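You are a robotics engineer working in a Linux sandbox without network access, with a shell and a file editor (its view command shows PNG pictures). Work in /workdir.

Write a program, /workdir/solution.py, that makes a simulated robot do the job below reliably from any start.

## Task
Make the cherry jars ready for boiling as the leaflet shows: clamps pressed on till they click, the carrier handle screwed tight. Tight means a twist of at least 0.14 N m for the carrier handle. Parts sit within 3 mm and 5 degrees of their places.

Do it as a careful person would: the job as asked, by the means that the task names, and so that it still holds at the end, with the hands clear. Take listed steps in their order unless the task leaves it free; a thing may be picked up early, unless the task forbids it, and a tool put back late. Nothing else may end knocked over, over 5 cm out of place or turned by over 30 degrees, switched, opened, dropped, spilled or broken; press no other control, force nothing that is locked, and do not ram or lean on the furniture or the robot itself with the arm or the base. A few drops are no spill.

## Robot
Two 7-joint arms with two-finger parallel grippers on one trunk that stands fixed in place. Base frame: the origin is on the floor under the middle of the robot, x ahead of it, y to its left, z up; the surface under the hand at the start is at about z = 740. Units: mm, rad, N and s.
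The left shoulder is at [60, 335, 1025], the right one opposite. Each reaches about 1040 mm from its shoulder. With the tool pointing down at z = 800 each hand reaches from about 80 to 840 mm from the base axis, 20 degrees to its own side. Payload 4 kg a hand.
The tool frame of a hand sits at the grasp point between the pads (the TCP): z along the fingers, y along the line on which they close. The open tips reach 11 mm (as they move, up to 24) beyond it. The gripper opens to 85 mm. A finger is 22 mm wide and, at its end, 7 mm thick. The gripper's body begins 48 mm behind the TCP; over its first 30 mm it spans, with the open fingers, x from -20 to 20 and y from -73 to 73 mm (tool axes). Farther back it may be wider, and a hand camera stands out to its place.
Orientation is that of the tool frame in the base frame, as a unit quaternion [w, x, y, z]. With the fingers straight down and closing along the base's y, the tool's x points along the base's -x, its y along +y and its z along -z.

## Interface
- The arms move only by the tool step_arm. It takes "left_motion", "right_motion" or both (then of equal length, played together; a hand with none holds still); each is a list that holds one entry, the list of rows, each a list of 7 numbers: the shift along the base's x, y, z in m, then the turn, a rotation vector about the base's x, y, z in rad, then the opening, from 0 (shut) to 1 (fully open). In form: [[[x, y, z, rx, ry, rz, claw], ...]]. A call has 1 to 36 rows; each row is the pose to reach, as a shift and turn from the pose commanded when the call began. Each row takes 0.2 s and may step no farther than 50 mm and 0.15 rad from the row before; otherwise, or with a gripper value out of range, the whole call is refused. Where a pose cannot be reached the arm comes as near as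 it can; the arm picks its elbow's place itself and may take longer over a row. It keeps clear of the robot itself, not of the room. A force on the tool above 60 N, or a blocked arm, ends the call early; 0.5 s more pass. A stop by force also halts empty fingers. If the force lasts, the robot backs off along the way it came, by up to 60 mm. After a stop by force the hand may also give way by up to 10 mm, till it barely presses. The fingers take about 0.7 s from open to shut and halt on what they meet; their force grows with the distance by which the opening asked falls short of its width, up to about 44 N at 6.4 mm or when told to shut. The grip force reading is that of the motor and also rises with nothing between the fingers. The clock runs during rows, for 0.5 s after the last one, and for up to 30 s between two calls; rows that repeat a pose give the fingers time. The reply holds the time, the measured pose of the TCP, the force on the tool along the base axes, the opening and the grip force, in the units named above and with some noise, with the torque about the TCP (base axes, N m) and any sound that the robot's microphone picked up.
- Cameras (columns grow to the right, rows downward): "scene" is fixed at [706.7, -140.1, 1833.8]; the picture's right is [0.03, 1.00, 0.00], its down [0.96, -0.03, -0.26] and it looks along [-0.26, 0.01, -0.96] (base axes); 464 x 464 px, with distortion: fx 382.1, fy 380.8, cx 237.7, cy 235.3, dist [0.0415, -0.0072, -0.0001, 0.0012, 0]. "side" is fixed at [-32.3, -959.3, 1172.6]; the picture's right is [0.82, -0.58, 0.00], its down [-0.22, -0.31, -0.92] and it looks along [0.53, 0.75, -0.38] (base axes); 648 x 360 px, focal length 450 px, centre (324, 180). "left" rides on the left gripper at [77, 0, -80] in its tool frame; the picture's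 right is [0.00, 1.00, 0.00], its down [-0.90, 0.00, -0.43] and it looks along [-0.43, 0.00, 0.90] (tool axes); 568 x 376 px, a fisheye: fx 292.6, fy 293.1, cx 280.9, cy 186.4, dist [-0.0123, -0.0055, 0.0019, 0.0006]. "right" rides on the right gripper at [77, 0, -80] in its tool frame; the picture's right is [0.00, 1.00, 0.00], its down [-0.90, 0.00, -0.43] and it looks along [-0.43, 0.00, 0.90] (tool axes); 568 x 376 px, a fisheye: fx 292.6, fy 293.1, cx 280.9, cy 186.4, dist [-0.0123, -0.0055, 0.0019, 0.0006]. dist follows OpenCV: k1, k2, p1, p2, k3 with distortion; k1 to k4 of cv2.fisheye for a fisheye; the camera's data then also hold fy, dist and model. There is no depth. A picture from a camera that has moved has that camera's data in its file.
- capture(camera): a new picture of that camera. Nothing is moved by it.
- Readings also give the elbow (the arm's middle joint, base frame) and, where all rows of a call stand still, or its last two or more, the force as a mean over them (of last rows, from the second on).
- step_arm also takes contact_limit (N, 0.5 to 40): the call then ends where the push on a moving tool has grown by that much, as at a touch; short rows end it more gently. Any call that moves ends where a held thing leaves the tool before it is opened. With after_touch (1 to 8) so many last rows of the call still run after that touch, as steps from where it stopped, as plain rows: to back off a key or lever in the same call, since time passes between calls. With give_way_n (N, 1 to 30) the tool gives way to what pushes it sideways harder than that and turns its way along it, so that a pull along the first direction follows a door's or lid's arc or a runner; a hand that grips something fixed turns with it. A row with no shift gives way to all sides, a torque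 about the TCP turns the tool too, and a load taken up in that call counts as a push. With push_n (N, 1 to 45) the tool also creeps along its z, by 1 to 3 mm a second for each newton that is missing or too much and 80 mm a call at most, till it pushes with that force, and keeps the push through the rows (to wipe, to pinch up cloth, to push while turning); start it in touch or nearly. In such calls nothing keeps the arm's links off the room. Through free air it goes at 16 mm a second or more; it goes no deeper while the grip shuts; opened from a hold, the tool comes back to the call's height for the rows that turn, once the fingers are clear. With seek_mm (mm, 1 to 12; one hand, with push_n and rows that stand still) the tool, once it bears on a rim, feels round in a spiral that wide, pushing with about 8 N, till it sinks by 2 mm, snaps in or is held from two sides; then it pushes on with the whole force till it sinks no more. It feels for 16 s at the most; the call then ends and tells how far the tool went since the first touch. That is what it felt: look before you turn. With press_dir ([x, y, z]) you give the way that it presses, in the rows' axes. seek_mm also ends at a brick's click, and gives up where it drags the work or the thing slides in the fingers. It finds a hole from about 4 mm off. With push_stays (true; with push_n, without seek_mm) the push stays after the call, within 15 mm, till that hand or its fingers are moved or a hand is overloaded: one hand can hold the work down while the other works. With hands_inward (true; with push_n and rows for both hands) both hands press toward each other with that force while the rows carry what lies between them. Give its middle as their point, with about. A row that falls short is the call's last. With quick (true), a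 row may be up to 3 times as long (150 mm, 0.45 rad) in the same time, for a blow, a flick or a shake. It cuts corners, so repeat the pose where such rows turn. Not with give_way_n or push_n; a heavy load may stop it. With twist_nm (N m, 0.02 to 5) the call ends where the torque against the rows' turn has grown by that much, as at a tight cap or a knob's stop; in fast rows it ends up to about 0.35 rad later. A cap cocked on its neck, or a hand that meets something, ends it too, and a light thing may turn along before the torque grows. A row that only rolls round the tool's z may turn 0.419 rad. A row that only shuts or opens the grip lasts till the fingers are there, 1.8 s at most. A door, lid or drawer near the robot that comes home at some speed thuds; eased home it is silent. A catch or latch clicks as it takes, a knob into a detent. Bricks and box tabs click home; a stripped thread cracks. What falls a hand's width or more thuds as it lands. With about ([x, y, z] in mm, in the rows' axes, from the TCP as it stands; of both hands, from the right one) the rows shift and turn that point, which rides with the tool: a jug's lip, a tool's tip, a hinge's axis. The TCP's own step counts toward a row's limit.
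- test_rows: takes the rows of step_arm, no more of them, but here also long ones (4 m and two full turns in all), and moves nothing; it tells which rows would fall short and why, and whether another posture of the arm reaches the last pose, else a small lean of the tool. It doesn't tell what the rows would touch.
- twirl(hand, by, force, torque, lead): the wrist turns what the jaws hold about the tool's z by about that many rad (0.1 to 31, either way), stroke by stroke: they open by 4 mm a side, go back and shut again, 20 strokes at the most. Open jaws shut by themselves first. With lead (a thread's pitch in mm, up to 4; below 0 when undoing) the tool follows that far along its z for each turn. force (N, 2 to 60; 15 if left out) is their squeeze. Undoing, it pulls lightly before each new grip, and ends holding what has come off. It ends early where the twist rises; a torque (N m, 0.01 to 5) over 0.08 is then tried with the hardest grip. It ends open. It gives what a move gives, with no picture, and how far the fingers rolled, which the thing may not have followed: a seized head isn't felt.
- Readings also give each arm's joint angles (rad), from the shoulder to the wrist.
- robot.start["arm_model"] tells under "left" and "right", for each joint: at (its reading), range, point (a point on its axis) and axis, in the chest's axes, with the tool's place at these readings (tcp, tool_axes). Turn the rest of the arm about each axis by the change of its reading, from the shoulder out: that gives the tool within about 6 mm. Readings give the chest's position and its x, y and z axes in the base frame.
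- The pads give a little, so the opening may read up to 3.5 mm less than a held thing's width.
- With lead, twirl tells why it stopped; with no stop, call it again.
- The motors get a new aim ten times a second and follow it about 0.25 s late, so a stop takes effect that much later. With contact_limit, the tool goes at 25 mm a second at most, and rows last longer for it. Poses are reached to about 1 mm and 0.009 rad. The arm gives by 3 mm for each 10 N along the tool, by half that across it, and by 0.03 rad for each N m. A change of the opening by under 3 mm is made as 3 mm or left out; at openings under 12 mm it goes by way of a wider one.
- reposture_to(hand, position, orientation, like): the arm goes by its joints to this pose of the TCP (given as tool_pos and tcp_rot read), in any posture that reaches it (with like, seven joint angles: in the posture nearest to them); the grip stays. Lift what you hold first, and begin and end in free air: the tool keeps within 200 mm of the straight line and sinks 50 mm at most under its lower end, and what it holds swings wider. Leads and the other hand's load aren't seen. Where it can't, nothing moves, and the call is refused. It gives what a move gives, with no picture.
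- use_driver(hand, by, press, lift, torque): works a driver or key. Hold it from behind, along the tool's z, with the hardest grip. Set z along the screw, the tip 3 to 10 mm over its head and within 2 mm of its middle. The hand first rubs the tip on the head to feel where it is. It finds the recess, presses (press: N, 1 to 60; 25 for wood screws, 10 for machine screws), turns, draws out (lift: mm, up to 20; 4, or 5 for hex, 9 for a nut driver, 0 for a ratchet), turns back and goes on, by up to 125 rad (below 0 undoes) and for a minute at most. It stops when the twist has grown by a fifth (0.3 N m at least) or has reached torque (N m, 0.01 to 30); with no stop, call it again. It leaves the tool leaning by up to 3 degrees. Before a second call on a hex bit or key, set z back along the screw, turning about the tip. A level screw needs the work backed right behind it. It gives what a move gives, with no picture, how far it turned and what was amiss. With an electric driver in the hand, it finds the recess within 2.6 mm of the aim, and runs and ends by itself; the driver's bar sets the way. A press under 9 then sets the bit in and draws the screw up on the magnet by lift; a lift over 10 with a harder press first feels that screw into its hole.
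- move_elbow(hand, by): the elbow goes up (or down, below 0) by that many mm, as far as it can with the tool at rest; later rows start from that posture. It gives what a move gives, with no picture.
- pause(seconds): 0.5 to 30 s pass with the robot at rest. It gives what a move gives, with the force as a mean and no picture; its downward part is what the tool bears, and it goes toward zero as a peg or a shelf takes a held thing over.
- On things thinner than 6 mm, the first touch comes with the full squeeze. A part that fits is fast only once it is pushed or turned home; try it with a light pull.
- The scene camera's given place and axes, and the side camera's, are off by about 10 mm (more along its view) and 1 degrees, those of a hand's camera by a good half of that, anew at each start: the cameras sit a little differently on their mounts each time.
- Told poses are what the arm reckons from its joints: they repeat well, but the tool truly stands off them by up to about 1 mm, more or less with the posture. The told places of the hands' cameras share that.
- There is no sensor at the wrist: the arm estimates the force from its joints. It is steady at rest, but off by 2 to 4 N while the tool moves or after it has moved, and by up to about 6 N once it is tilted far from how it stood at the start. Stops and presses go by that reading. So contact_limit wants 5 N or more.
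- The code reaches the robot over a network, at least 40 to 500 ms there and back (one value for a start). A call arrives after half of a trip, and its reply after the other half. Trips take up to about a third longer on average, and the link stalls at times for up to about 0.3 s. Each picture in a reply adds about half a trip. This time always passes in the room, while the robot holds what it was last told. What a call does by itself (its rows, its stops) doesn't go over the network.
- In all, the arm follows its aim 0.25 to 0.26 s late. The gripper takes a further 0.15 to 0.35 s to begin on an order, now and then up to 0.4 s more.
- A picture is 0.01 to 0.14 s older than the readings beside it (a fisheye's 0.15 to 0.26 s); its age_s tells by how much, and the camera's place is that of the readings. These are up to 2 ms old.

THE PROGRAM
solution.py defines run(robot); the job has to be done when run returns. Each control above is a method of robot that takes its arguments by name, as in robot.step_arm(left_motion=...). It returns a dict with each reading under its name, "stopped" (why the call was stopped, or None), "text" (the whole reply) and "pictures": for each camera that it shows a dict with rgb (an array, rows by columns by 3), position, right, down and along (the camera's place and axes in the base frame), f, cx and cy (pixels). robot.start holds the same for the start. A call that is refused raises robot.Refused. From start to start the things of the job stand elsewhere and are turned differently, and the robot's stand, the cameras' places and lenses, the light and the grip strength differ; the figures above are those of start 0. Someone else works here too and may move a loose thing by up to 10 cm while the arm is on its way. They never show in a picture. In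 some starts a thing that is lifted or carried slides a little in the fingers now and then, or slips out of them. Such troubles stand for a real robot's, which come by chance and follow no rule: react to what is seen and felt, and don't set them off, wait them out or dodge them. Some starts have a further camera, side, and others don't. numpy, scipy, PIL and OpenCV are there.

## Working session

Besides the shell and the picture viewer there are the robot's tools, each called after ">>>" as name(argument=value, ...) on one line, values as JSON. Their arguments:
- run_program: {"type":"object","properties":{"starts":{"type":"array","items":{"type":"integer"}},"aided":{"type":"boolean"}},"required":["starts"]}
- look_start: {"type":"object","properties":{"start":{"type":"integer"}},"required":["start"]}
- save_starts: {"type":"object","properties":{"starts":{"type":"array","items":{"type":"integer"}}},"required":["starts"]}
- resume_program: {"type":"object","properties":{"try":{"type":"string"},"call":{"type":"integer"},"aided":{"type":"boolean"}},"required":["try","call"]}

Start 0 reads:
time: 0.0
left_tool_pos: [515.7, 170.8, 1005.4]
left_tcp_rot: [-0.001, -0.001, 1.0, 0.0]
left_force: [0.0, 0.0, 0.0]
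left_ft_torque: [0.0, 0.0, 0.0]
left_width: 85.1
left_gripper_force: 0.0
left_joint angles: [-0.086, 0.541, -0.702, 1.395, 0.349, 1.332, 2.513]
left_elbow: [271.9, 355.1, 1387.1]
right_tool_pos: [498.2, -215.8, 1059.2]
right_tcp_rot: [0.0, 0.001, 1.0, 0.001]
right_force: [0.0, 0.0, 0.0]
right_ft_torque: [0.0, 0.0, 0.0]
right_width: 85.1
right_gripper_force: 0.0
right_joint angles: [-0.307, 0.487, -0.915, 1.37, 0.382, 1.466, 2.55]
right_elbow: [241.0, -396.0, 1399.0]
chest position: [0.1, -0.0, 1024.8]
chest axes: [[1.0, 0.0004, 0.0], [-0.0004, 1.0, 0.0], [0.0, 0.0, 1.0]]
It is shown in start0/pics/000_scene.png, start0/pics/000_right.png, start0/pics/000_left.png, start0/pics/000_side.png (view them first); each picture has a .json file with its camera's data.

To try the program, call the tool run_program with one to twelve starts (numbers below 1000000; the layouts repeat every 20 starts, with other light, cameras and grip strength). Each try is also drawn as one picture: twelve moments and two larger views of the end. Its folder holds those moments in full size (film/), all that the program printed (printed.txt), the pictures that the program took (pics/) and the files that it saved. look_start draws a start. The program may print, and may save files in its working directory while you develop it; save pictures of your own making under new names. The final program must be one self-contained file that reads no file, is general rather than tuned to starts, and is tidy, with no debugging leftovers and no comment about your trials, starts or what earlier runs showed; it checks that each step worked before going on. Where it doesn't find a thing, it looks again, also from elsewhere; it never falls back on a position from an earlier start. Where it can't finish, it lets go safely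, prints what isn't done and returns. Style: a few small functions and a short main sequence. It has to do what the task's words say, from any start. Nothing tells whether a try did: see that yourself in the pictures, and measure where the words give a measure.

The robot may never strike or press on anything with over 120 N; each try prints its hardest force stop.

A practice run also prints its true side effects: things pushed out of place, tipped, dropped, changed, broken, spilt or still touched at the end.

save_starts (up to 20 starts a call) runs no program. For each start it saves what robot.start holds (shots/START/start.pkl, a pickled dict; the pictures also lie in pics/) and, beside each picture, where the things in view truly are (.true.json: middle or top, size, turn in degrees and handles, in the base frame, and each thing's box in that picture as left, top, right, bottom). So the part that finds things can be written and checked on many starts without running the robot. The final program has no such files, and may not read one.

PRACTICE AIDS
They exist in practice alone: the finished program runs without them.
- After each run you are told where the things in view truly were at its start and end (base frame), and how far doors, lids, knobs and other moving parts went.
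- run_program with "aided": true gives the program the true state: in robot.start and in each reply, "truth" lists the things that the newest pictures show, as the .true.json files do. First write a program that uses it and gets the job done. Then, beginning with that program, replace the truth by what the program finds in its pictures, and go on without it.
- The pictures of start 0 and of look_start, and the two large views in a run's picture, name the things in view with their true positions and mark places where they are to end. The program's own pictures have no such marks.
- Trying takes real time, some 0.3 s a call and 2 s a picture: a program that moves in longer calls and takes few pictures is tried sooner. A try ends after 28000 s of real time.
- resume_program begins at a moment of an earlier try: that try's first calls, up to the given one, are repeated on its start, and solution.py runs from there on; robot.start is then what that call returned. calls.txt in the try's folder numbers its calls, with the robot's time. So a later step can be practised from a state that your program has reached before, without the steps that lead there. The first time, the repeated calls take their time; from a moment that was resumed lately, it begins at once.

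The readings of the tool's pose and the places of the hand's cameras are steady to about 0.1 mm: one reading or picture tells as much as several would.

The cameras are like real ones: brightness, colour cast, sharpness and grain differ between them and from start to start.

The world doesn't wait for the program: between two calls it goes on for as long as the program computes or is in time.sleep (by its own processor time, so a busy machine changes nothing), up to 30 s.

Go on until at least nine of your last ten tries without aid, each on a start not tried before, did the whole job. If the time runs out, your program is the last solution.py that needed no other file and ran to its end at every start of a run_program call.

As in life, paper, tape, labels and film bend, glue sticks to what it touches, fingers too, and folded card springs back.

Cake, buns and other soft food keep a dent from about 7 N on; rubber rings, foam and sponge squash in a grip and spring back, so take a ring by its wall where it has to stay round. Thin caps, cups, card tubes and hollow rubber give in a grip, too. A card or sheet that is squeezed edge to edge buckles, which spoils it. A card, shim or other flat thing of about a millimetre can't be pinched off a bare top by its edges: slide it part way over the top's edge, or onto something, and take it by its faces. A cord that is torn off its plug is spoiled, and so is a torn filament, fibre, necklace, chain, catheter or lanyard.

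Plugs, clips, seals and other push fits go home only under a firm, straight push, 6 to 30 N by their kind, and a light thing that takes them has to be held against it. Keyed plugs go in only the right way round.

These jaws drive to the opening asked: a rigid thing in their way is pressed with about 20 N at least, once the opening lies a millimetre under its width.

```bash
cd /workdir; ls -laR . | head -50; cat start0/pics/*.json; nproc; python3 -V
```

```text
.:
total 16
drwxr-xr-x  4 agent agent 4096 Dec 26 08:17 .
drwxr-xr-x 22 root  root  4096 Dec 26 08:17 ..
drwxr-xr-x  2 agent agent 4096 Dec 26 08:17 pics
drwxr-xr-x  3 agent agent 4096 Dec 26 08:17 start0

./pics:
total 8
drwxr-xr-x 2 agent agent 4096 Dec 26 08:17 .
drwxr-xr-x 4 agent agent 4096 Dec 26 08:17 ..

./start0:
total 12
drwxr-xr-x 3 agent agent 4096 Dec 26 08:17 .
drwxr-xr-x 4 agent agent 4096 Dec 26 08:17 ..
drwxr-xr-x 2 agent agent 4096 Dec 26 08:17 pics

./start0/pics:
total 1412
drwxr-xr-x 2 agent agent   4096 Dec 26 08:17 .
drwxr-xr-x 3 agent agent   4096 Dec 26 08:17 ..
-rw-r--r-- 1 agent agent    271 Jan  1  1970 000_left.json
-rw-r--r-- 1 agent agent 338066 Jan  1  1970 000_left.png
-rw-r--r-- 1 agent agent    269 Jan  1  1970 000_right.json
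-rw-r--r-- 1 agent agent 308183 Jan  1  1970 000_right.png
-rw-r--r-- 1 agent agent    275 Jan  1  1970 000_scene.json
-rw-r--r-- 1 agent agent 333792 Jan  1  1970 000_scene.png
-rw-r--r-- 1 agent agent    196 Jan  1  1970 000_side.json
-rw-r--r-- 1 agent agent 430243 Jan  1  1970 000_side.png
{"position": [438.1, 170.8, 1085.0], "right": [-0.0017, 1.0, -0.0006], "down": [0.9029, 0.0018, 0.4298], "along": [0.4298, 0.0002, -0.9029], "f": 292.6, "cx": 280.9, "cy": 186.4, "fy": 293.1, "dist": [-0.0123, -0.0055, 0.0019, 0.0006], "model": "fisheye", "age_s": 0.205}{"position": [422.0, -214.8, 1138.5], "right": [0.0012, 1.0, 0.0003], "down": [0.9023, -0.0012, 0.431], "along": [0.431, -0.0003, -0.9023], "f": 292.6, "cx": 280.9, "cy": 186.4, "fy": 293.1, "dist": [-0.0123, -0.0055, 0.0019, 0.0006], "model": "fisheye", "age_s": 0.22}{"position": [706.7, -140.1, 1833.8], "right": [0.0317, 0.9995, 0.0], "down": [0.9644, -0.0306, -0.2628], "along": [-0.2627, 0.0083, -0.9648], "f": 382.1, "cx": 237.7, "cy": 235.3, "fy": 380.8, "dist": [0.0415, -0.0072, -0.0001, 0.0012, 0], "model": "radial", "age_s": 0.055}{"position": [-32.3, -959.3, 1172.6], "right": [0.8165, -0.5774, 0.0], "down": [-0.2221, -0.3141, -0.923], "along": [0.5329, 0.7536, -0.3847], "f": 449.7, "cx": 324.0, "cy": 180.0, "age_s": 0.107}2
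Python 3.13.15
```

View /workdir/start0/pics/000_scene.png

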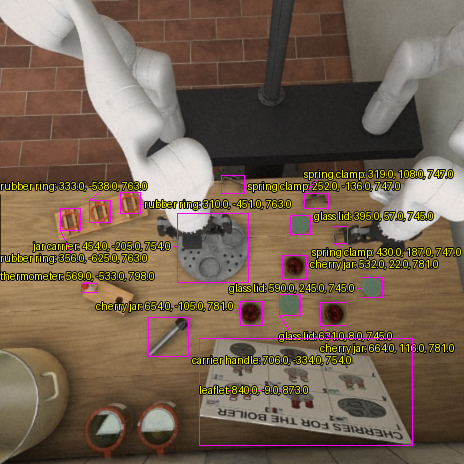

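View /workdir/start0/pics/000_right.png

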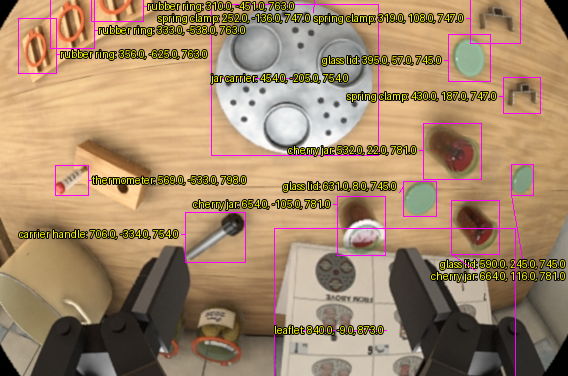

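View /workdir/start0/pics/000_left.png

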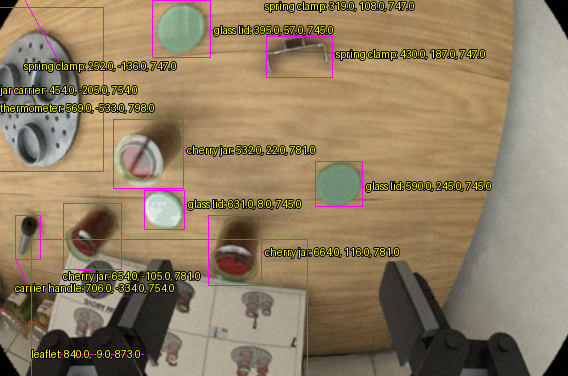

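View /workdir/start0/pics/000_side.png

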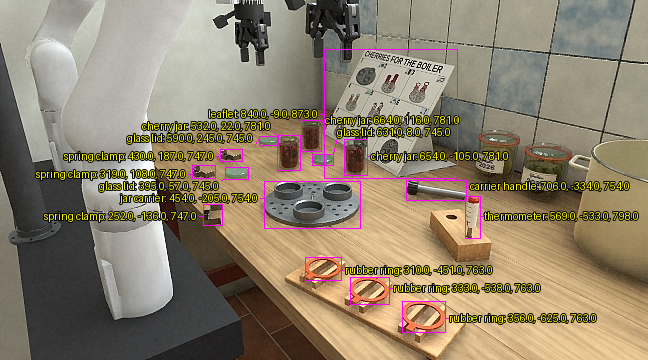

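>>> save_starts(starts=[0,1,2,3,4,5,6,7,8,9])

```text
shots/0: start.pkl, pics/000_scene.true.json, pics/000_right.true.json, pics/000_left.true.json, pics/000_side.true.json
shots/1: start.pkl, pics/000_scene.true.json, pics/000_right.true.json, pics/000_left.true.json, pics/000_side.true.json
shots/2: start.pkl, pics/000_scene.true.json, pics/000_right.true.json, pics/000_left.true.json, pics/000_side.true.json
shots/3: start.pkl, pics/000_scene.true.json, pics/000_right.true.json, pics/000_left.true.json, pics/000_side.true.json
shots/4: start.pkl, pics/000_scene.true.json, pics/000_right.true.json, pics/000_left.true.json, pics/000_side.true.json
shots/5: start.pkl, pics/000_scene.true.json, pics/000_right.true.json, pics/000_left.true.json, pics/000_side.true.json
shots/6: start.pkl, pics/000_scene.true.json, pics/000_right.true.json, pics/000_left.true.json, pics/000_side.true.json
shots/7: start.pkl, pics/000_scene.true.json, pics/000_right.true.json, pics/000_left.true.json, pics/000_side.true.json
shots/8: start.pkl, pics/000_scene.true.json, pics/000_right.true.json, pics/000_left.true.json, pics/000_side.true.json
shots/9: start.pkl, pics/000_scene.true.json, pics/000_right.true.json, pics/000_left.true.json, pics/000_side.true.json
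```

>>> look_start(start=1)

```text
time: 0.0
left_tool_pos: [463.0, 285.0, 1078.6]
left_tcp_rot: [0.0, 0.0, 1.0, 0.0]
left_force: [0.0, 0.0, 0.0]
left_ft_torque: [0.0, 0.0, 0.0]
left_width: 85.1
left_gripper_force: 0.1
left_joint angles: [-0.576, 0.37, -0.993, 1.471, 0.311, 1.466, 2.724]
left_elbow: [179.0, 417.0, 1419.1]
right_tool_pos: [434.2, -149.8, 1090.7]
right_tcp_rot: [0.0, -0.002, 1.0, 0.001]
right_force: [0.0, 0.0, 0.0]
right_ft_torque: [0.0, 0.0, 0.0]
right_width: 85.1
right_gripper_force: 0.1
right_joint angles: [-0.054, 0.319, -0.705, 1.412, 0.204, 1.484, 2.501]
right_elbow: [187.0, -344.0, 1425.9]
chest position: [0.0, -0.0, 1024.8]
chest axes: [[1.0, 0.0, 0.0], [0.0, 1.0, 0.0], [0.0, 0.0, 1.0]]
pictures: runs/002_start1/pics/000_scene.png, runs/002_start1/pics/000_right.png, runs/002_start1/pics/000_left.png, runs/002_start1/pics/000_side.png
```

```bash
cd /workdir; ls -R shots/0; cat shots/0/pics/000_scene.true.json; echo; python3 -c "
import pickle
d=pickle.load(open('shots/0/start.pkl','rb'))
for k,v in d.items():
    if k=='pictures':
        for c,p in v.items(): print(c,{a:(b if a!='rgb' else b.shape) for a,b in p.items()})
    else: print(k,v)
"
```

```text
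shots/0:
pics
start.pkl

shots/0/pics:
000_left.json
000_left.png
000_left.true.json
000_right.json
000_right.png
000_right.true.json
000_scene.json
000_scene.png
000_scene.true.json
000_side.json
000_side.png
000_side.true.json
{"time_s": 0.0, "things": [{"name": "jar carrier", "centre": [454.0, -205.0, 754.0], "size": [210.0, 210.0, 28.0], "yaw": 21.0, "tilt": 0, "foot_top_z": [740.0, 768.0], "box": [177, 213, 248, 282]}, {"name": "cherry jar", "centre": [532.0, 22.0, 781.0], "size": [60.0, 60.0, 83.0], "yaw": 64.0, "tilt": 0, "foot_top_z": [740.0, 823.0], "box": [282, 255, 306, 279]}, {"name": "rubber ring", "centre": [310.0, -451.0, 763.0], "size": [58.0, 67.0, 2.0], "yaw": -75.0, "tilt": 0, "foot_top_z": [762.0, 764.0], "box": [120, 192, 140, 213]}, {"name": "glass lid", "centre": [590.0, 245.0, 745.0], "size": [58.0, 58.0, 11.0], "yaw": -19.0, "tilt": 0, "foot_top_z": [740.0, 751.0], "box": [361, 277, 382, 297]}, {"name": "cherry jar", "centre": [654.0, -105.0, 781.0], "size": [60.0, 60.0, 83.0], "yaw": 173.0, "tilt": 0, "foot_top_z": [740.0, 823.0], "box": [240, 301, 262, 325]}, {"name": "rubber ring", "centre": [333.0, -538.0, 763.0], "size": [58.0, 67.0, 2.0], "yaw": -75.0, "tilt": 0, "foot_top_z": [762.0, 764.0], "box": [89, 200, 110, 222]}, {"name": "glass lid", "centre": [631.0, 8.0, 745.0], "size": [58.0, 58.0, 11.0], "yaw": -151.0, "tilt": 0, "foot_top_z": [740.0, 751.0], "box": [279, 294, 300, 315]}, {"name": "cherry jar", "centre": [664.0, 116.0, 781.0], "size": [60.0, 60.0, 83.0], "yaw": -96.0, "tilt": 0, "foot_top_z": [740.0, 823.0], "box": [320, 302, 347, 325]}, {"name": "rubber ring", "centre": [356.0, -625.0, 763.0], "size": [58.0, 67.0, 2.0], "yaw": -75.0, "tilt": 0, "foot_top_z": [762.0, 764.0], "box": [60, 208, 80, 230]}, {"name": "glass lid", "centre":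 [395.0, 57.0, 745.0], "size": [58.0, 58.0, 11.0], "yaw": -76.0, "tilt": 0, "foot_top_z": [740.0, 751.0], "box": [290, 215, 310, 234]}, {"name": "thermometer", "centre": [569.0, -533.0, 798.0], "size": [18.0, 18.0, 106.0], "yaw": -116.0, "tilt": 0, "foot_top_z": [745.0, 851.0], "box": [81, 283, 97, 292]}, {"name": "spring clamp", "centre": [252.0, -136.0, 747.0], "size": [71.0, 14.0, 37.0], "yaw": -115.0, "tilt": 90, "foot_top_z": [740.0, 754.0], "box": [221, 175, 244, 193]}, {"name": "spring clamp", "centre": [319.0, 108.0, 747.0], "size": [71.0, 14.0, 37.0], "yaw": -79.0, "tilt": 90, "foot_top_z": [740.0, 754.0], "box": [304, 193, 328, 208]}, {"name": "spring clamp", "centre": [430.0, 187.0, 747.0], "size": [71.0, 14.0, 37.0], "yaw": -78.0, "tilt": 90, "foot_top_z": [740.0, 754.0], "box": [333, 226, 347, 243]}, {"name": "carrier handle", "centre": [706.0, -334.0, 754.0], "size": [34.0, 34.0, 128.0], "yaw": 28.0, "tilt": 85, "foot_top_z": [727.0, 780.0], "box": [148, 317, 188, 356]}, {"name": "leaflet", "centre": [840.0, -9.0, 873.0], "size": [420.0, 193.0, 265.0], "yaw": -99.0, "tilt": 0, "foot_top_z": [740.0, 1005.0], "box": [199, 338, 412, 445]}]}
stopped None
text time: 0.0
left_tool_pos: [515.7, 170.8, 1005.4]
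left_tcp_rot: [-0.001, -0.001, 1.0, 0.0]
left_force: [0.0, 0.0, 0.0]
left_ft_torque: [0.0, 0.0, 0.0]
left_width: 85.1
left_gripper_force: 0.0
left_joint angles: [-0.086, 0.541, -0.702, 1.395, 0.349, 1.332, 2.513]
left_elbow: [271.9, 355.1, 1387.1]
right_tool_pos: [498.2, -215.8, 1059.2]
right_tcp_rot: [0.0, 0.001, 1.0, 0.001]
right_force: [0.0, 0.0, 0.0]
right_ft_torque: [0.0, 0.0, 0.0]
right_width: 85.1
right_gripper_force: 0.0
right_joint angles: [-0.307, 0.487, -0.915, 1.37, 0.382, 1.466, 2.55]
right_elbow: [241.0, -396.0, 1399.0]
chest position: [0.1, -0.0, 1024.8]
chest axes: [[1.0, 0.0004, 0.0], [-0.0004, 1.0, 0.0], [0.0, 0.0, 1.0]]
time 0.0
left_tool_pos [515.7, 170.8, 1005.4]
left_tcp_rot [-0.001, -0.001, 1.0, 0.0]
left_force [0.0, 0.0, 0.0]
left_ft_torque [0.0, 0.0, 0.0]
left_width 85.1
left_gripper_force 0.0
left_joint angles [-0.086, 0.541, -0.702, 1.395, 0.349, 1.332, 2.513]
left_elbow [271.9, 355.1, 1387.1]
right_tool_pos [498.2, -215.8, 1059.2]
right_tcp_rot [0.0, 0.001, 1.0, 0.001]
right_force [0.0, 0.0, 0.0]
right_ft_torque [0.0, 0.0, 0.0]
right_width 85.1
right_gripper_force 0.0
right_joint angles [-0.307, 0.487, -0.915, 1.37, 0.382, 1.466, 2.55]
right_elbow [241.0, -396.0, 1399.0]
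chest position [0.1, -0.0, 1024.8]
chest axes [[1.0, 0.0004, 0.0], [-0.0004, 1.0, 0.0], [0.0, 0.0, 1.0]]
scene {'position': array([ 706.7, -140.1, 1833.8]), 'right': array([0.0317, 0.9995, 0.    ]), 'down': array([ 0.9644, -0.0306, -0.2628]), 'along': array([-0.2627,  0.0083, -0.9648]), 'f': 382.1, 'cx': 237.7, 'cy': 235.3, 'fy': 380.8, 'dist': array([ 0.0415, -0.0072, -0.0001,  0.0012,  0.    ]), 'model': 'radial', 'age_s': 0.055, 'rgb': (464, 464, 3)}
right {'position': array([ 422. , -214.8, 1138.5]), 'right': array([1.2e-03, 1.0e+00, 3.0e-04]), 'down': array([ 0.9023, -0.0012,  0.431 ]), 'along': array([ 4.310e-01, -3.000e-04, -9.023e-01]), 'f': 292.6, 'cx': 280.9, 'cy': 186.4, 'fy': 293.1, 'dist': array([-0.0123, -0.0055,  0.0019,  0.0006]), 'model': 'fisheye', 'age_s': 0.22, 'rgb': (376, 568, 3)}
left {'position': array([ 438.1,  170.8, 1085. ]), 'right': array([-1.7e-03,  1.0e+00, -6.0e-04]), 'down': array([0.9029, 0.0018, 0.4298]), 'along': array([ 4.298e-01,  2.000e-04, -9.029e-01]), 'f': 292.6, 'cx': 280.9, 'cy': 186.4, 'fy': 293.1, 'dist': array([-0.0123, -0.0055,  0.0019,  0.0006]), 'model': 'fisheye', 'age_s': 0.205, 'rgb': (376, 568, 3)}
side {'position': array([ -32.3, -959.3, 1172.6]), 'right': array([ 0.8165, -0.5774,  0.    ]), 'down': array([-0.2221, -0.3141, -0.923 ]), 'along': array([ 0.5329,  0.7536, -0.3847]), 'f': 449.7, 'cx': 324.0, 'cy': 180.0, 'age_s': 0.107, 'rgb': (360, 648, 3)}
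arm_model {'left': {'at': [-0.08535, 0.54192, -0.7011, 1.39417, 0.34924, 1.33238, 2.51327], 'range': [[-3.05433, 3.05433], [-2.19911, 2.19911], [-3.05433, 3.05433], [0.03491, 2.53073], [-3.05433, 3.05433], [-2.04204, 2.04204], [-3.05433, 3.05433]], 'point': [[60.0, 330.0, -128.4], [59.5, 335.4, 0.0], [167.1, 351.0, 180.2], [272.1, 355.1, 362.6], [433.0, 231.1, 315.2], [516.2, 170.6, 290.1], [515.9, 170.5, 122.6]], 'axis': [[0.0, 0.0, -1.0], [-0.0853, 0.9964, 0.0], [0.5139, 0.044, 0.8567], [0.4854, 0.8085, -0.3327], [0.7866, -0.57, -0.2375], [0.5867, 0.8098, -0.0003], [-0.0012, 0.0005, -1.0]], 'slides': [False, False, False, False, False, False, False], 'tcp': [515.7, 170.6, -19.4], 'tool_axes': [[-1.0, -0.0013, 0.0012], [-0.0013, 1.0, 0.0005], [-0.0012, 0.0005, -1.0]]}, 'right': {'at': [-0.30648, 0.48764, -0.9149, 1.37008, 0.38153, 1.46608, 2.55062], 'range': [[-3.05433, 3.05433], [-2.19911, 2.19911], [-3.05433, 3.05433], [0.03491, 2.53073], [-3.05433, 3.05433], [-2.04204, 2.04204], [-3.05433, 3.05433]], 'point': [[60.0, -330.0, -128.4], [58.4, -335.1, 0.0], [150.4, -370.9, 185.9], [241.3, -395.6, 374.1], [410.5, -275.3, 354.8], [498.0, -216.6, 343.8], [497.9, -216.2, 176.3]], 'axis': [[0.0, 0.0, 1.0], [0.3016, 0.9534, 0.0], [-0.4467, 0.1413, -0.8835], [-0.4836, 0.7926, 0.3713], [-0.8267, -0.553, 0.1039], [-0.5559, 0.8312, 0.0011], [0.0001, -0.0013, 1.0]], 'slides': [False, False, False, False, False, False, False], 'tcp': [497.9, -216.0, 34.3], 'tool_axes': [[-1.0, 0.0014, 0.0001], [0.0014, 1.0, 0.0013], [-0.0001, 0.0013, -1.0]]}}
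```

>>> save_starts(starts=[10,11,12,13,14,15,16,17,18,19])

```text
shots/10: start.pkl, pics/000_scene.true.json, pics/000_right.true.json, pics/000_left.true.json, pics/000_side.true.json
shots/11: start.pkl, pics/000_scene.true.json, pics/000_right.true.json, pics/000_left.true.json, pics/000_side.true.json
shots/12: start.pkl, pics/000_scene.true.json, pics/000_right.true.json, pics/000_left.true.json, pics/000_side.true.json
shots/13: start.pkl, pics/000_scene.true.json, pics/000_right.true.json, pics/000_left.true.json, pics/000_side.true.json
shots/14: start.pkl, pics/000_scene.true.json, pics/000_right.true.json, pics/000_left.true.json, pics/000_side.true.json
shots/15: start.pkl, pics/000_scene.true.json, pics/000_right.true.json, pics/000_left.true.json, pics/000_side.true.json
shots/16: start.pkl, pics/000_scene.true.json, pics/000_right.true.json, pics/000_left.true.json, pics/000_side.true.json
shots/17: start.pkl, pics/000_scene.true.json, pics/000_right.true.json, pics/000_left.true.json, pics/000_side.true.json
shots/18: start.pkl, pics/000_scene.true.json, pics/000_right.true.json, pics/000_left.true.json, pics/000_side.true.json
shots/19: start.pkl, pics/000_scene.true.json, pics/000_right.true.json, pics/000_left.true.json, pics/000_side.true.json
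```

```bash
cd /workdir; mkdir -p v; cat > lib0.py <<'E'
import pickle,json,numpy as np,cv2
from PIL import Image
def st(i): return pickle.load(open(f'/workdir/shots/{i}/start.pkl','rb'))
def tr(i):
    out={}
    import glob
    L=[]
    for f in glob.glob(f'/workdir/shots/{i}/pics/*.true.json'):
        for t in json.load(open(f))['things']:
            if not any(t['name']==u['name'] and t['centre']==u['centre'] for u in L): L.append(t)
    return L
E
python3 -c "
from lib0 import *
for k in range(2):
  ims=[st(i)['pictures']['scene']['rgb'] for i in range(k*10,k*10+10)]
  print([i.shape for i in ims])
  ims=[cv2.resize(i,(464,464)) for i in ims]+[np.zeros((464,464,3),np.uint8)]*2
  Image.fromarray(np.vstack([np.hstack(ims[r*4:r*4+4]) for r in range(3)])).save(f'v/sc{k}.png')
for i in range(20):
  s=st(i); print(i,list(s['pictures']),[p['rgb'].shape for p in s['pictures'].values()],s['left_tool_pos'],s['right_tool_pos'],s['pictures']['scene']['position'])
  for t in sorted(tr(i),key=lambda t:t['name']): print('    ',t['name'],t['centre'],t['size'],t['yaw'],t['tilt'],t['foot_top_z'])
" > v/all.txt; head -120 v/all.txt
```

```text
[(464, 464, 3), (464, 464, 3), (464, 464, 3), (464, 464, 3), (464, 464, 3), (464, 464, 3), (464, 464, 3), (464, 464, 3), (464, 464, 3), (464, 464, 3)]
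[(464, 464, 3), (464, 464, 3), (464, 464, 3), (464, 464, 3), (464, 464, 3), (464, 464, 3), (464, 464, 3), (464, 464, 3), (464, 464, 3), (464, 464, 3)]
0 ['scene', 'right', 'left', 'side'] [(464, 464, 3), (376, 568, 3), (376, 568, 3), (360, 648, 3)] [515.7, 170.8, 1005.4] [498.2, -215.8, 1059.2] [ 706.7 -140.1 1833.8]
     carrier handle [706.0, -334.0, 754.0] [34.0, 34.0, 128.0] 28.0 85 [727.0, 780.0]
     cherry jar [532.0, 22.0, 781.0] [60.0, 60.0, 83.0] 64.0 0 [740.0, 823.0]
     cherry jar [654.0, -105.0, 781.0] [60.0, 60.0, 83.0] 173.0 0 [740.0, 823.0]
     cherry jar [664.0, 116.0, 781.0] [60.0, 60.0, 83.0] -96.0 0 [740.0, 823.0]
     glass lid [590.0, 245.0, 745.0] [58.0, 58.0, 11.0] -19.0 0 [740.0, 751.0]
     glass lid [631.0, 8.0, 745.0] [58.0, 58.0, 11.0] -151.0 0 [740.0, 751.0]
     glass lid [395.0, 57.0, 745.0] [58.0, 58.0, 11.0] -76.0 0 [740.0, 751.0]
     jar carrier [454.0, -205.0, 754.0] [210.0, 210.0, 28.0] 21.0 0 [740.0, 768.0]
     leaflet [840.0, -9.0, 873.0] [420.0, 193.0, 265.0] -99.0 0 [740.0, 1005.0]
     rubber ring [310.0, -451.0, 763.0] [58.0, 67.0, 2.0] -75.0 0 [762.0, 764.0]
     rubber ring [333.0, -538.0, 763.0] [58.0, 67.0, 2.0] -75.0 0 [762.0, 764.0]
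     rubber ring [356.0, -625.0, 763.0] [58.0, 67.0, 2.0] -75.0 0 [762.0, 764.0]
     spring clamp [252.0, -136.0, 747.0] [71.0, 14.0, 37.0] -115.0 90 [740.0, 754.0]
     spring clamp [319.0, 108.0, 747.0] [71.0, 14.0, 37.0] -79.0 90 [740.0, 754.0]
     spring clamp [430.0, 187.0, 747.0] [71.0, 14.0, 37.0] -78.0 90 [740.0, 754.0]
     thermometer [569.0, -533.0, 798.0] [18.0, 18.0, 106.0] -116.0 0 [745.0, 851.0]
1 ['scene', 'right', 'left', 'side'] [(464, 464, 3), (376, 568, 3), (376, 568, 3), (360, 648, 3)] [463.0, 285.0, 1078.6] [434.2, -149.8, 1090.7] [ 171.4   83.8 1836.9]
     carrier handle [503.0, -593.0, 753.0] [34.0, 34.0, 128.0] 71.0 86 [728.0, 779.0]
     cherry jar [574.0, 240.0, 781.0] [60.0, 60.0, 83.0] 124.0 0 [740.0, 823.0]
     cherry jar [387.0, 203.0, 781.0] [60.0, 60.0, 83.0] 89.0 0 [740.0, 823.0]
     cherry jar [598.0, 45.0, 781.0] [60.0, 60.0, 83.0] -71.0 0 [740.0, 823.0]
     glass lid [408.0, 65.0, 745.0] [58.0, 58.0, 11.0] -76.0 0 [740.0, 751.0]
     glass lid [500.0, 76.0, 745.0] [58.0, 58.0, 11.0] 159.0 0 [740.0, 751.0]
     glass lid [474.0, 207.0, 745.0] [58.0, 58.0, 11.0] -22.0 0 [740.0, 751.0]
     jar carrier [468.0, -177.0, 754.0] [210.0, 210.0, 28.0] 80.0 0 [740.0, 768.0]
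     leaflet [788.0, 136.0, 873.0] [420.0, 193.0, 265.0] -100.0 0 [740.0, 1005.0]
     rubber ring [340.0, -405.0, 763.0] [58.0, 67.0, 2.0] -99.0 0 [762.0, 764.0]
     rubber ring [327.0, -494.0, 763.0] [58.0, 67.0, 2.0] -99.0 0 [762.0, 764.0]
     rubber ring [313.0, -583.0, 763.0] [58.0, 67.0, 2.0] -99.0 0 [762.0, 764.0]
     spring clamp [269.0, -20.0, 747.0] [71.0, 14.0, 37.0] 16.0 90 [740.0, 754.0]
     spring clamp [333.0, 327.0, 747.0] [71.0, 14.0, 37.0] -127.0 90 [740.0, 754.0]
     spring clamp [258.0, 232.0, 747.0] [71.0, 14.0, 37.0] -119.0 90 [740.0, 754.0]
     thermometer [589.0, -424.0, 798.0] [18.0, 18.0, 106.0] -118.0 0 [745.0, 851.0]
2 ['scene', 'right', 'left', 'side'] [(464, 464, 3), (376, 568, 3), (376, 568, 3), (360, 648, 3)] [488.9, 236.9, 999.5] [508.0, -192.9, 983.9] [ 126.6   71.2 1845. ]
     carrier handle [534.0, -538.0, 754.0] [34.0, 34.0, 128.0] -86.0 86 [732.0, 776.0]
     cherry jar [636.0, -187.0, 781.0] [60.0, 60.0, 83.0] -111.0 0 [740.0, 823.0]
     cherry jar [413.0, 25.0, 781.0] [60.0, 60.0, 83.0] 104.0 0 [740.0, 823.0]
     cherry jar [521.0, 60.0, 781.0] [60.0, 60.0, 83.0] 84.0 0 [740.0, 823.0]
     glass lid [305.0, -125.0, 745.0] [58.0, 58.0, 11.0] -54.0 0 [740.0, 751.0]
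     glass lid [568.0, 176.0, 745.0] [58.0, 58.0, 11.0] 5.0 0 [740.0, 751.0]
     glass lid [305.0, 166.0, 745.0] [58.0, 58.0, 11.0] 166.0 0 [740.0, 751.0]
     jar carrier [468.0, -148.0, 754.0] [210.0, 210.0, 28.0] -91.0 0 [740.0, 768.0]
     ring board [360.0, -441.0, 751.0] [270.0, 90.0, 22.0] -97.0 0 [740.0, 762.0]
     rubber ring [366.0, -351.0, 763.0] [58.0, 67.0, 2.0] -97.0 0 [762.0, 764.0]
     rubber ring [354.0, -441.0, 763.0] [58.0, 67.0, 2.0] -97.0 0 [762.0, 764.0]
     rubber ring [343.0, -530.0, 763.0] [58.0, 67.0, 2.0] -97.0 0 [762.0, 764.0]
     spring clamp [654.0, -32.0, 747.0] [71.0, 14.0, 37.0] 169.0 90 [740.0, 754.0]
     spring clamp [407.0, 171.0, 747.0] [71.0, 14.0, 37.0] 18.0 90 [740.0, 754.0]
     spring clamp [406.0, 348.0, 747.0] [71.0, 14.0, 37.0] -52.0 90 [740.0, 754.0]
     thermometer [578.0, -531.0, 798.0] [18.0, 18.0, 106.0] -98.0 0 [745.0, 851.0]
3 ['scene', 'right', 'left', 'side'] [(464, 464, 3), (376, 568, 3), (376, 568, 3), (360, 648, 3)] [448.6, 97.6, 1081.1] [435.8, -325.0, 1086.5] [ 588.3 -214.7 2247.1]
     carrier handle [598.0, -435.0, 754.0] [34.0, 34.0, 128.0] -118.0 85 [727.0, 780.0]
     cherry jar [576.0, -86.0, 781.0] [60.0, 60.0, 83.0] 102.0 0 [740.0, 823.0]
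     cherry jar [500.0, 27.0, 781.0] [60.0, 60.0, 83.0] 105.0 0 [740.0, 823.0]
     cherry jar [525.0, 153.0, 781.0] [60.0, 60.0, 83.0] 174.0 0 [740.0, 823.0]
     glass lid [271.0, -45.0, 745.0] [58.0, 58.0, 11.0] -30.0 0 [740.0, 751.0]
     glass lid [447.0, -93.0, 745.0] [58.0, 58.0, 11.0] -122.0 0 [740.0, 751.0]
     glass lid [344.0, 162.0, 745.0] [58.0, 58.0, 11.0] 1.0 0 [740.0, 751.0]
     holder block [515.0, -562.0, 757.0] [130.0, 60.0, 35.0] -71.0 0 [740.0, 775.0]
     jar carrier [500.0, -285.0, 754.0] [210.0, 210.0, 28.0] 86.0 0 [740.0, 768.0]
     rubber ring [383.0, -488.0, 763.0] [58.0, 67.0, 2.0] -94.0 0 [762.0, 764.0]
     rubber ring [377.0, -578.0, 763.0] [58.0, 67.0, 2.0] -94.0 0 [762.0, 764.0]
     rubber ring [372.0, -668.0, 763.0] [58.0, 67.0, 2.0] -94.0 0 [762.0, 764.0]
     spring clamp [281.0, -304.0, 747.0] [71.0, 14.0, 37.0] 172.0 90 [740.0, 754.0]
     spring clamp [387.0, 55.0, 747.0] [71.0, 14.0, 37.0] -47.0 90 [740.0, 754.0]
     spring clamp [340.0, -135.0, 747.0] [71.0, 14.0, 37.0] -176.0 90 [740.0, 754.0]
     thermometer [528.0, -600.0, 798.0] [18.0, 18.0, 106.0] -71.0 0 [745.0, 851.0]
4 ['scene', 'right', 'left', 'side'] [(464, 464, 3), (376, 568, 3), (376, 568, 3), (360, 648, 3)] [430.6, 161.7, 1074.7] [419.5, -189.4, 1081.0] [ 128.6 -272.3 2180.6]
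     carrier handle [719.0, -419.0, 753.0] [34.0, 34.0, 128.0] -10.0 86 [728.0, 779.0]
     cherry jar [564.0, 7.0, 781.0] [60.0, 60.0, 83.0] -102.0 0 [740.0, 823.0]
     cherry jar [352.0, 0.0, 781.0] [60.0, 60.0, 83.0] -9.0 0 [740.0, 823.0]
     cherry jar [663.0, -32.0, 781.0] [60.0, 60.0, 83.0] -170.0 0 [740.0, 823.0]
     glass lid [540.0, 121.0, 745.0] [58.0, 58.0, 11.0] 170.0 0 [740.0, 751.0]
     glass lid [382.0, 229.0, 745.0] [58.0, 58.0, 11.0] 62.0 0 [740.0, 751.0]
     glass lid [348.0, 121.0, 745.0] [58.0, 58.0, 11.0] 26.0 0 [740.0, 751.0]
     holder block [549.0, -467.0, 757.0] [130.0, 60.0, 35.0] -92.0 0 [740.0, 775.0]
     jar carrier [490.0, -220.0, 754.0] [210.0, 210.0, 28.0] -90.0 0 [740.0, 768.0]
     rubber ring [355.0, -447.0, 763.0] [58.0, 67.0, 2.0] -101.0 0 [762.0, 764.0]
     rubber ring [339.0, -536.0, 763.0] [58.0, 67.0, 2.0] -101.0 0 [762.0, 764.0]
     rubber ring [322.0, -624.0, 763.0] [58.0, 67.0, 2.0] -101.0 0 [762.0, 764.0]
     spring clamp [276.0, -203.0, 747.0] [71.0, 14.0, 37.0] 122.0 90 [740.0, 754.0]
     spring clamp [477.0, -42.0, 747.0] [71.0, 14.0, 37.0] -83.0 90 [740.0, 754.0]
     spring clamp [568.0, 238.0, 747.0] [71.0, 14.0, 37.0] -22.0 90 [740.0, 754.0]
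     thermometer [548.0, -507.0, 798.0] [18.0, 18.0, 106.0] -92.0 0 [745.0, 851.0]
5 ['scene', 'right', 'left', 'side'] [(464, 464, 3), (376, 568, 3), (376, 568, 3), (360, 648, 3)] [451.3, 88.5, 1044.8] [446.1, -311.1, 1062.3] [ -18.3 -133.7 2213.5]
     carrier handle [652.0, -172.0, 754.0] [34.0, 34.0, 128.0] -131.0 86 [732.0, 776.0]
     cherry jar [504.0, -40.0, 781.0] [60.0, 60.0, 83.0] 117.0 0 [740.0, 823.0]
     cherry jar [608.0, 256.0, 781.0] [60.0, 60.0, 83.0] -83.0 0 [740.0, 823.0]
     cherry jar [635.0, -27.0, 781.0] [60.0, 60.0, 83.0] -103.0 0 [740.0, 823.0]
     glass lid [324.0, -288.0, 745.0] [58.0, 58.0, 11.0] 179.0 0 [740.0, 751.0]
     glass lid [319.0, -118.0, 745.0] [58.0, 58.0, 11.0] 10.0 0 [740.0, 751.0]
     glass lid [352.0, 31.0, 745.0] [58.0, 58.0, 11.0] -151.0 0 [740.0, 751.0]
     holder block [588.0, -454.0, 757.0] [130.0, 60.0, 35.0] -116.0 0 [740.0, 775.0]
     jar carrier [490.0, -220.0, 754.0] [210.0, 210.0, 28.0] -90.0 0 [740.0, 768.0]
     rubber ring [402.0, -437.0, 763.0] [58.0, 67.0, 2.0] -109.0 0 [762.0, 764.0]
     rubber ring [373.0, -522.0, 763.0] [58.0, 67.0, 2.0] -109.0 0 [762.0, 764.0]
     rubber ring [344.0, -607.0, 763.0] [58.0, 67.0, 2.0] -109.0 0 [762.0, 764.0]
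     spring clamp [354.0, 130.0, 747.0] [71.0, 14.0, 37.0] 108.0 90 [740.0, 754.0]
     spring clamp [563.0, 137.0, 747.0] [71.0, 14.0, 37.0] 111.0 90 [740.0, 754.0]
     spring clamp [464.0, 242.0, 747.0] [71.0, 14.0, 37.0] 152.0 90 [740.0, 754.0]
     thermometer [570.0, -490.0, 798.0] [18.0, 18.0, 106.0] -116.0 0 [745.0, 851.0]
6 ['scene', 'right', 'left', 'side'] [(464, 464, 3), (376, 568, 3), (376, 568, 3), (360, 648, 3)] [504.3, 202.9, 1027.5] [510.0, -187.4, 1018.0] [ 870.8  -73.2 2174.5]
     carrier handle [689.0, -480.0, 753.0] [34.0, 34.0, 128.0] 0.0 86 [728.0, 779.0]
     cherry jar [736.0, -338.0, 781.0] [60.0, 60.0, 83.0] 137.0 0 [740.0, 823.0]
     cherry jar [540.0, -48.0, 781.0] [60.0, 60.0, 83.0] 156.0 0 [740.0, 823.0]
     cherry jar [623.0, 141.0, 781.0] [60.0, 60.0, 83.0] -137.0 0 [740.0, 823.0]
     glass lid [471.0, 195.0, 745.0] [58.0, 58.0, 11.0] 75.0 0 [740.0, 751.0]
     glass lid [385.0, -38.0, 745.0] [58.0, 58.0, 11.0] 168.0 0 [740.0, 751.0]
     glass lid [412.0, 60.0, 745.0] [58.0, 58.0, 11.0] 162.0 0 [740.0, 751.0]
     jar carrier [540.0, -220.0, 754.0] [210.0, 210.0, 28.0] -90.0 0 [740.0, 768.0]
     leaflet [821.0, -48.0, 873.0] [420.0, 193.0, 265.0] -91.0 0 [740.0, 1005.0]
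     rubber ring [464.0, -428.0, 763.0] [58.0, 67.0, 2.0] -89.0 0 [762.0, 764.0]
     rubber ring [466.0, -518.0, 763.0] [58.0, 67.0, 2.0] -89.0 0 [762.0, 764.0]
     rubber ring [468.0, -608.0, 763.0] [58.0, 67.0, 2.0] -89.0 0 [762.0, 764.0]
     spring clamp [362.0, -191.0, 747.0] [71.0, 14.0, 37.0] 30.0 90 [740.0, 754.0]
     spring clamp [373.0, 178.0, 747.0] [71.0, 14.0, 37.0] 156.0 90 [740.0, 754.0]
     spring clamp [684.0, 279.0, 747.0] [71.0, 14.0, 37.0] 24.0 90 [740.0, 754.0]
```

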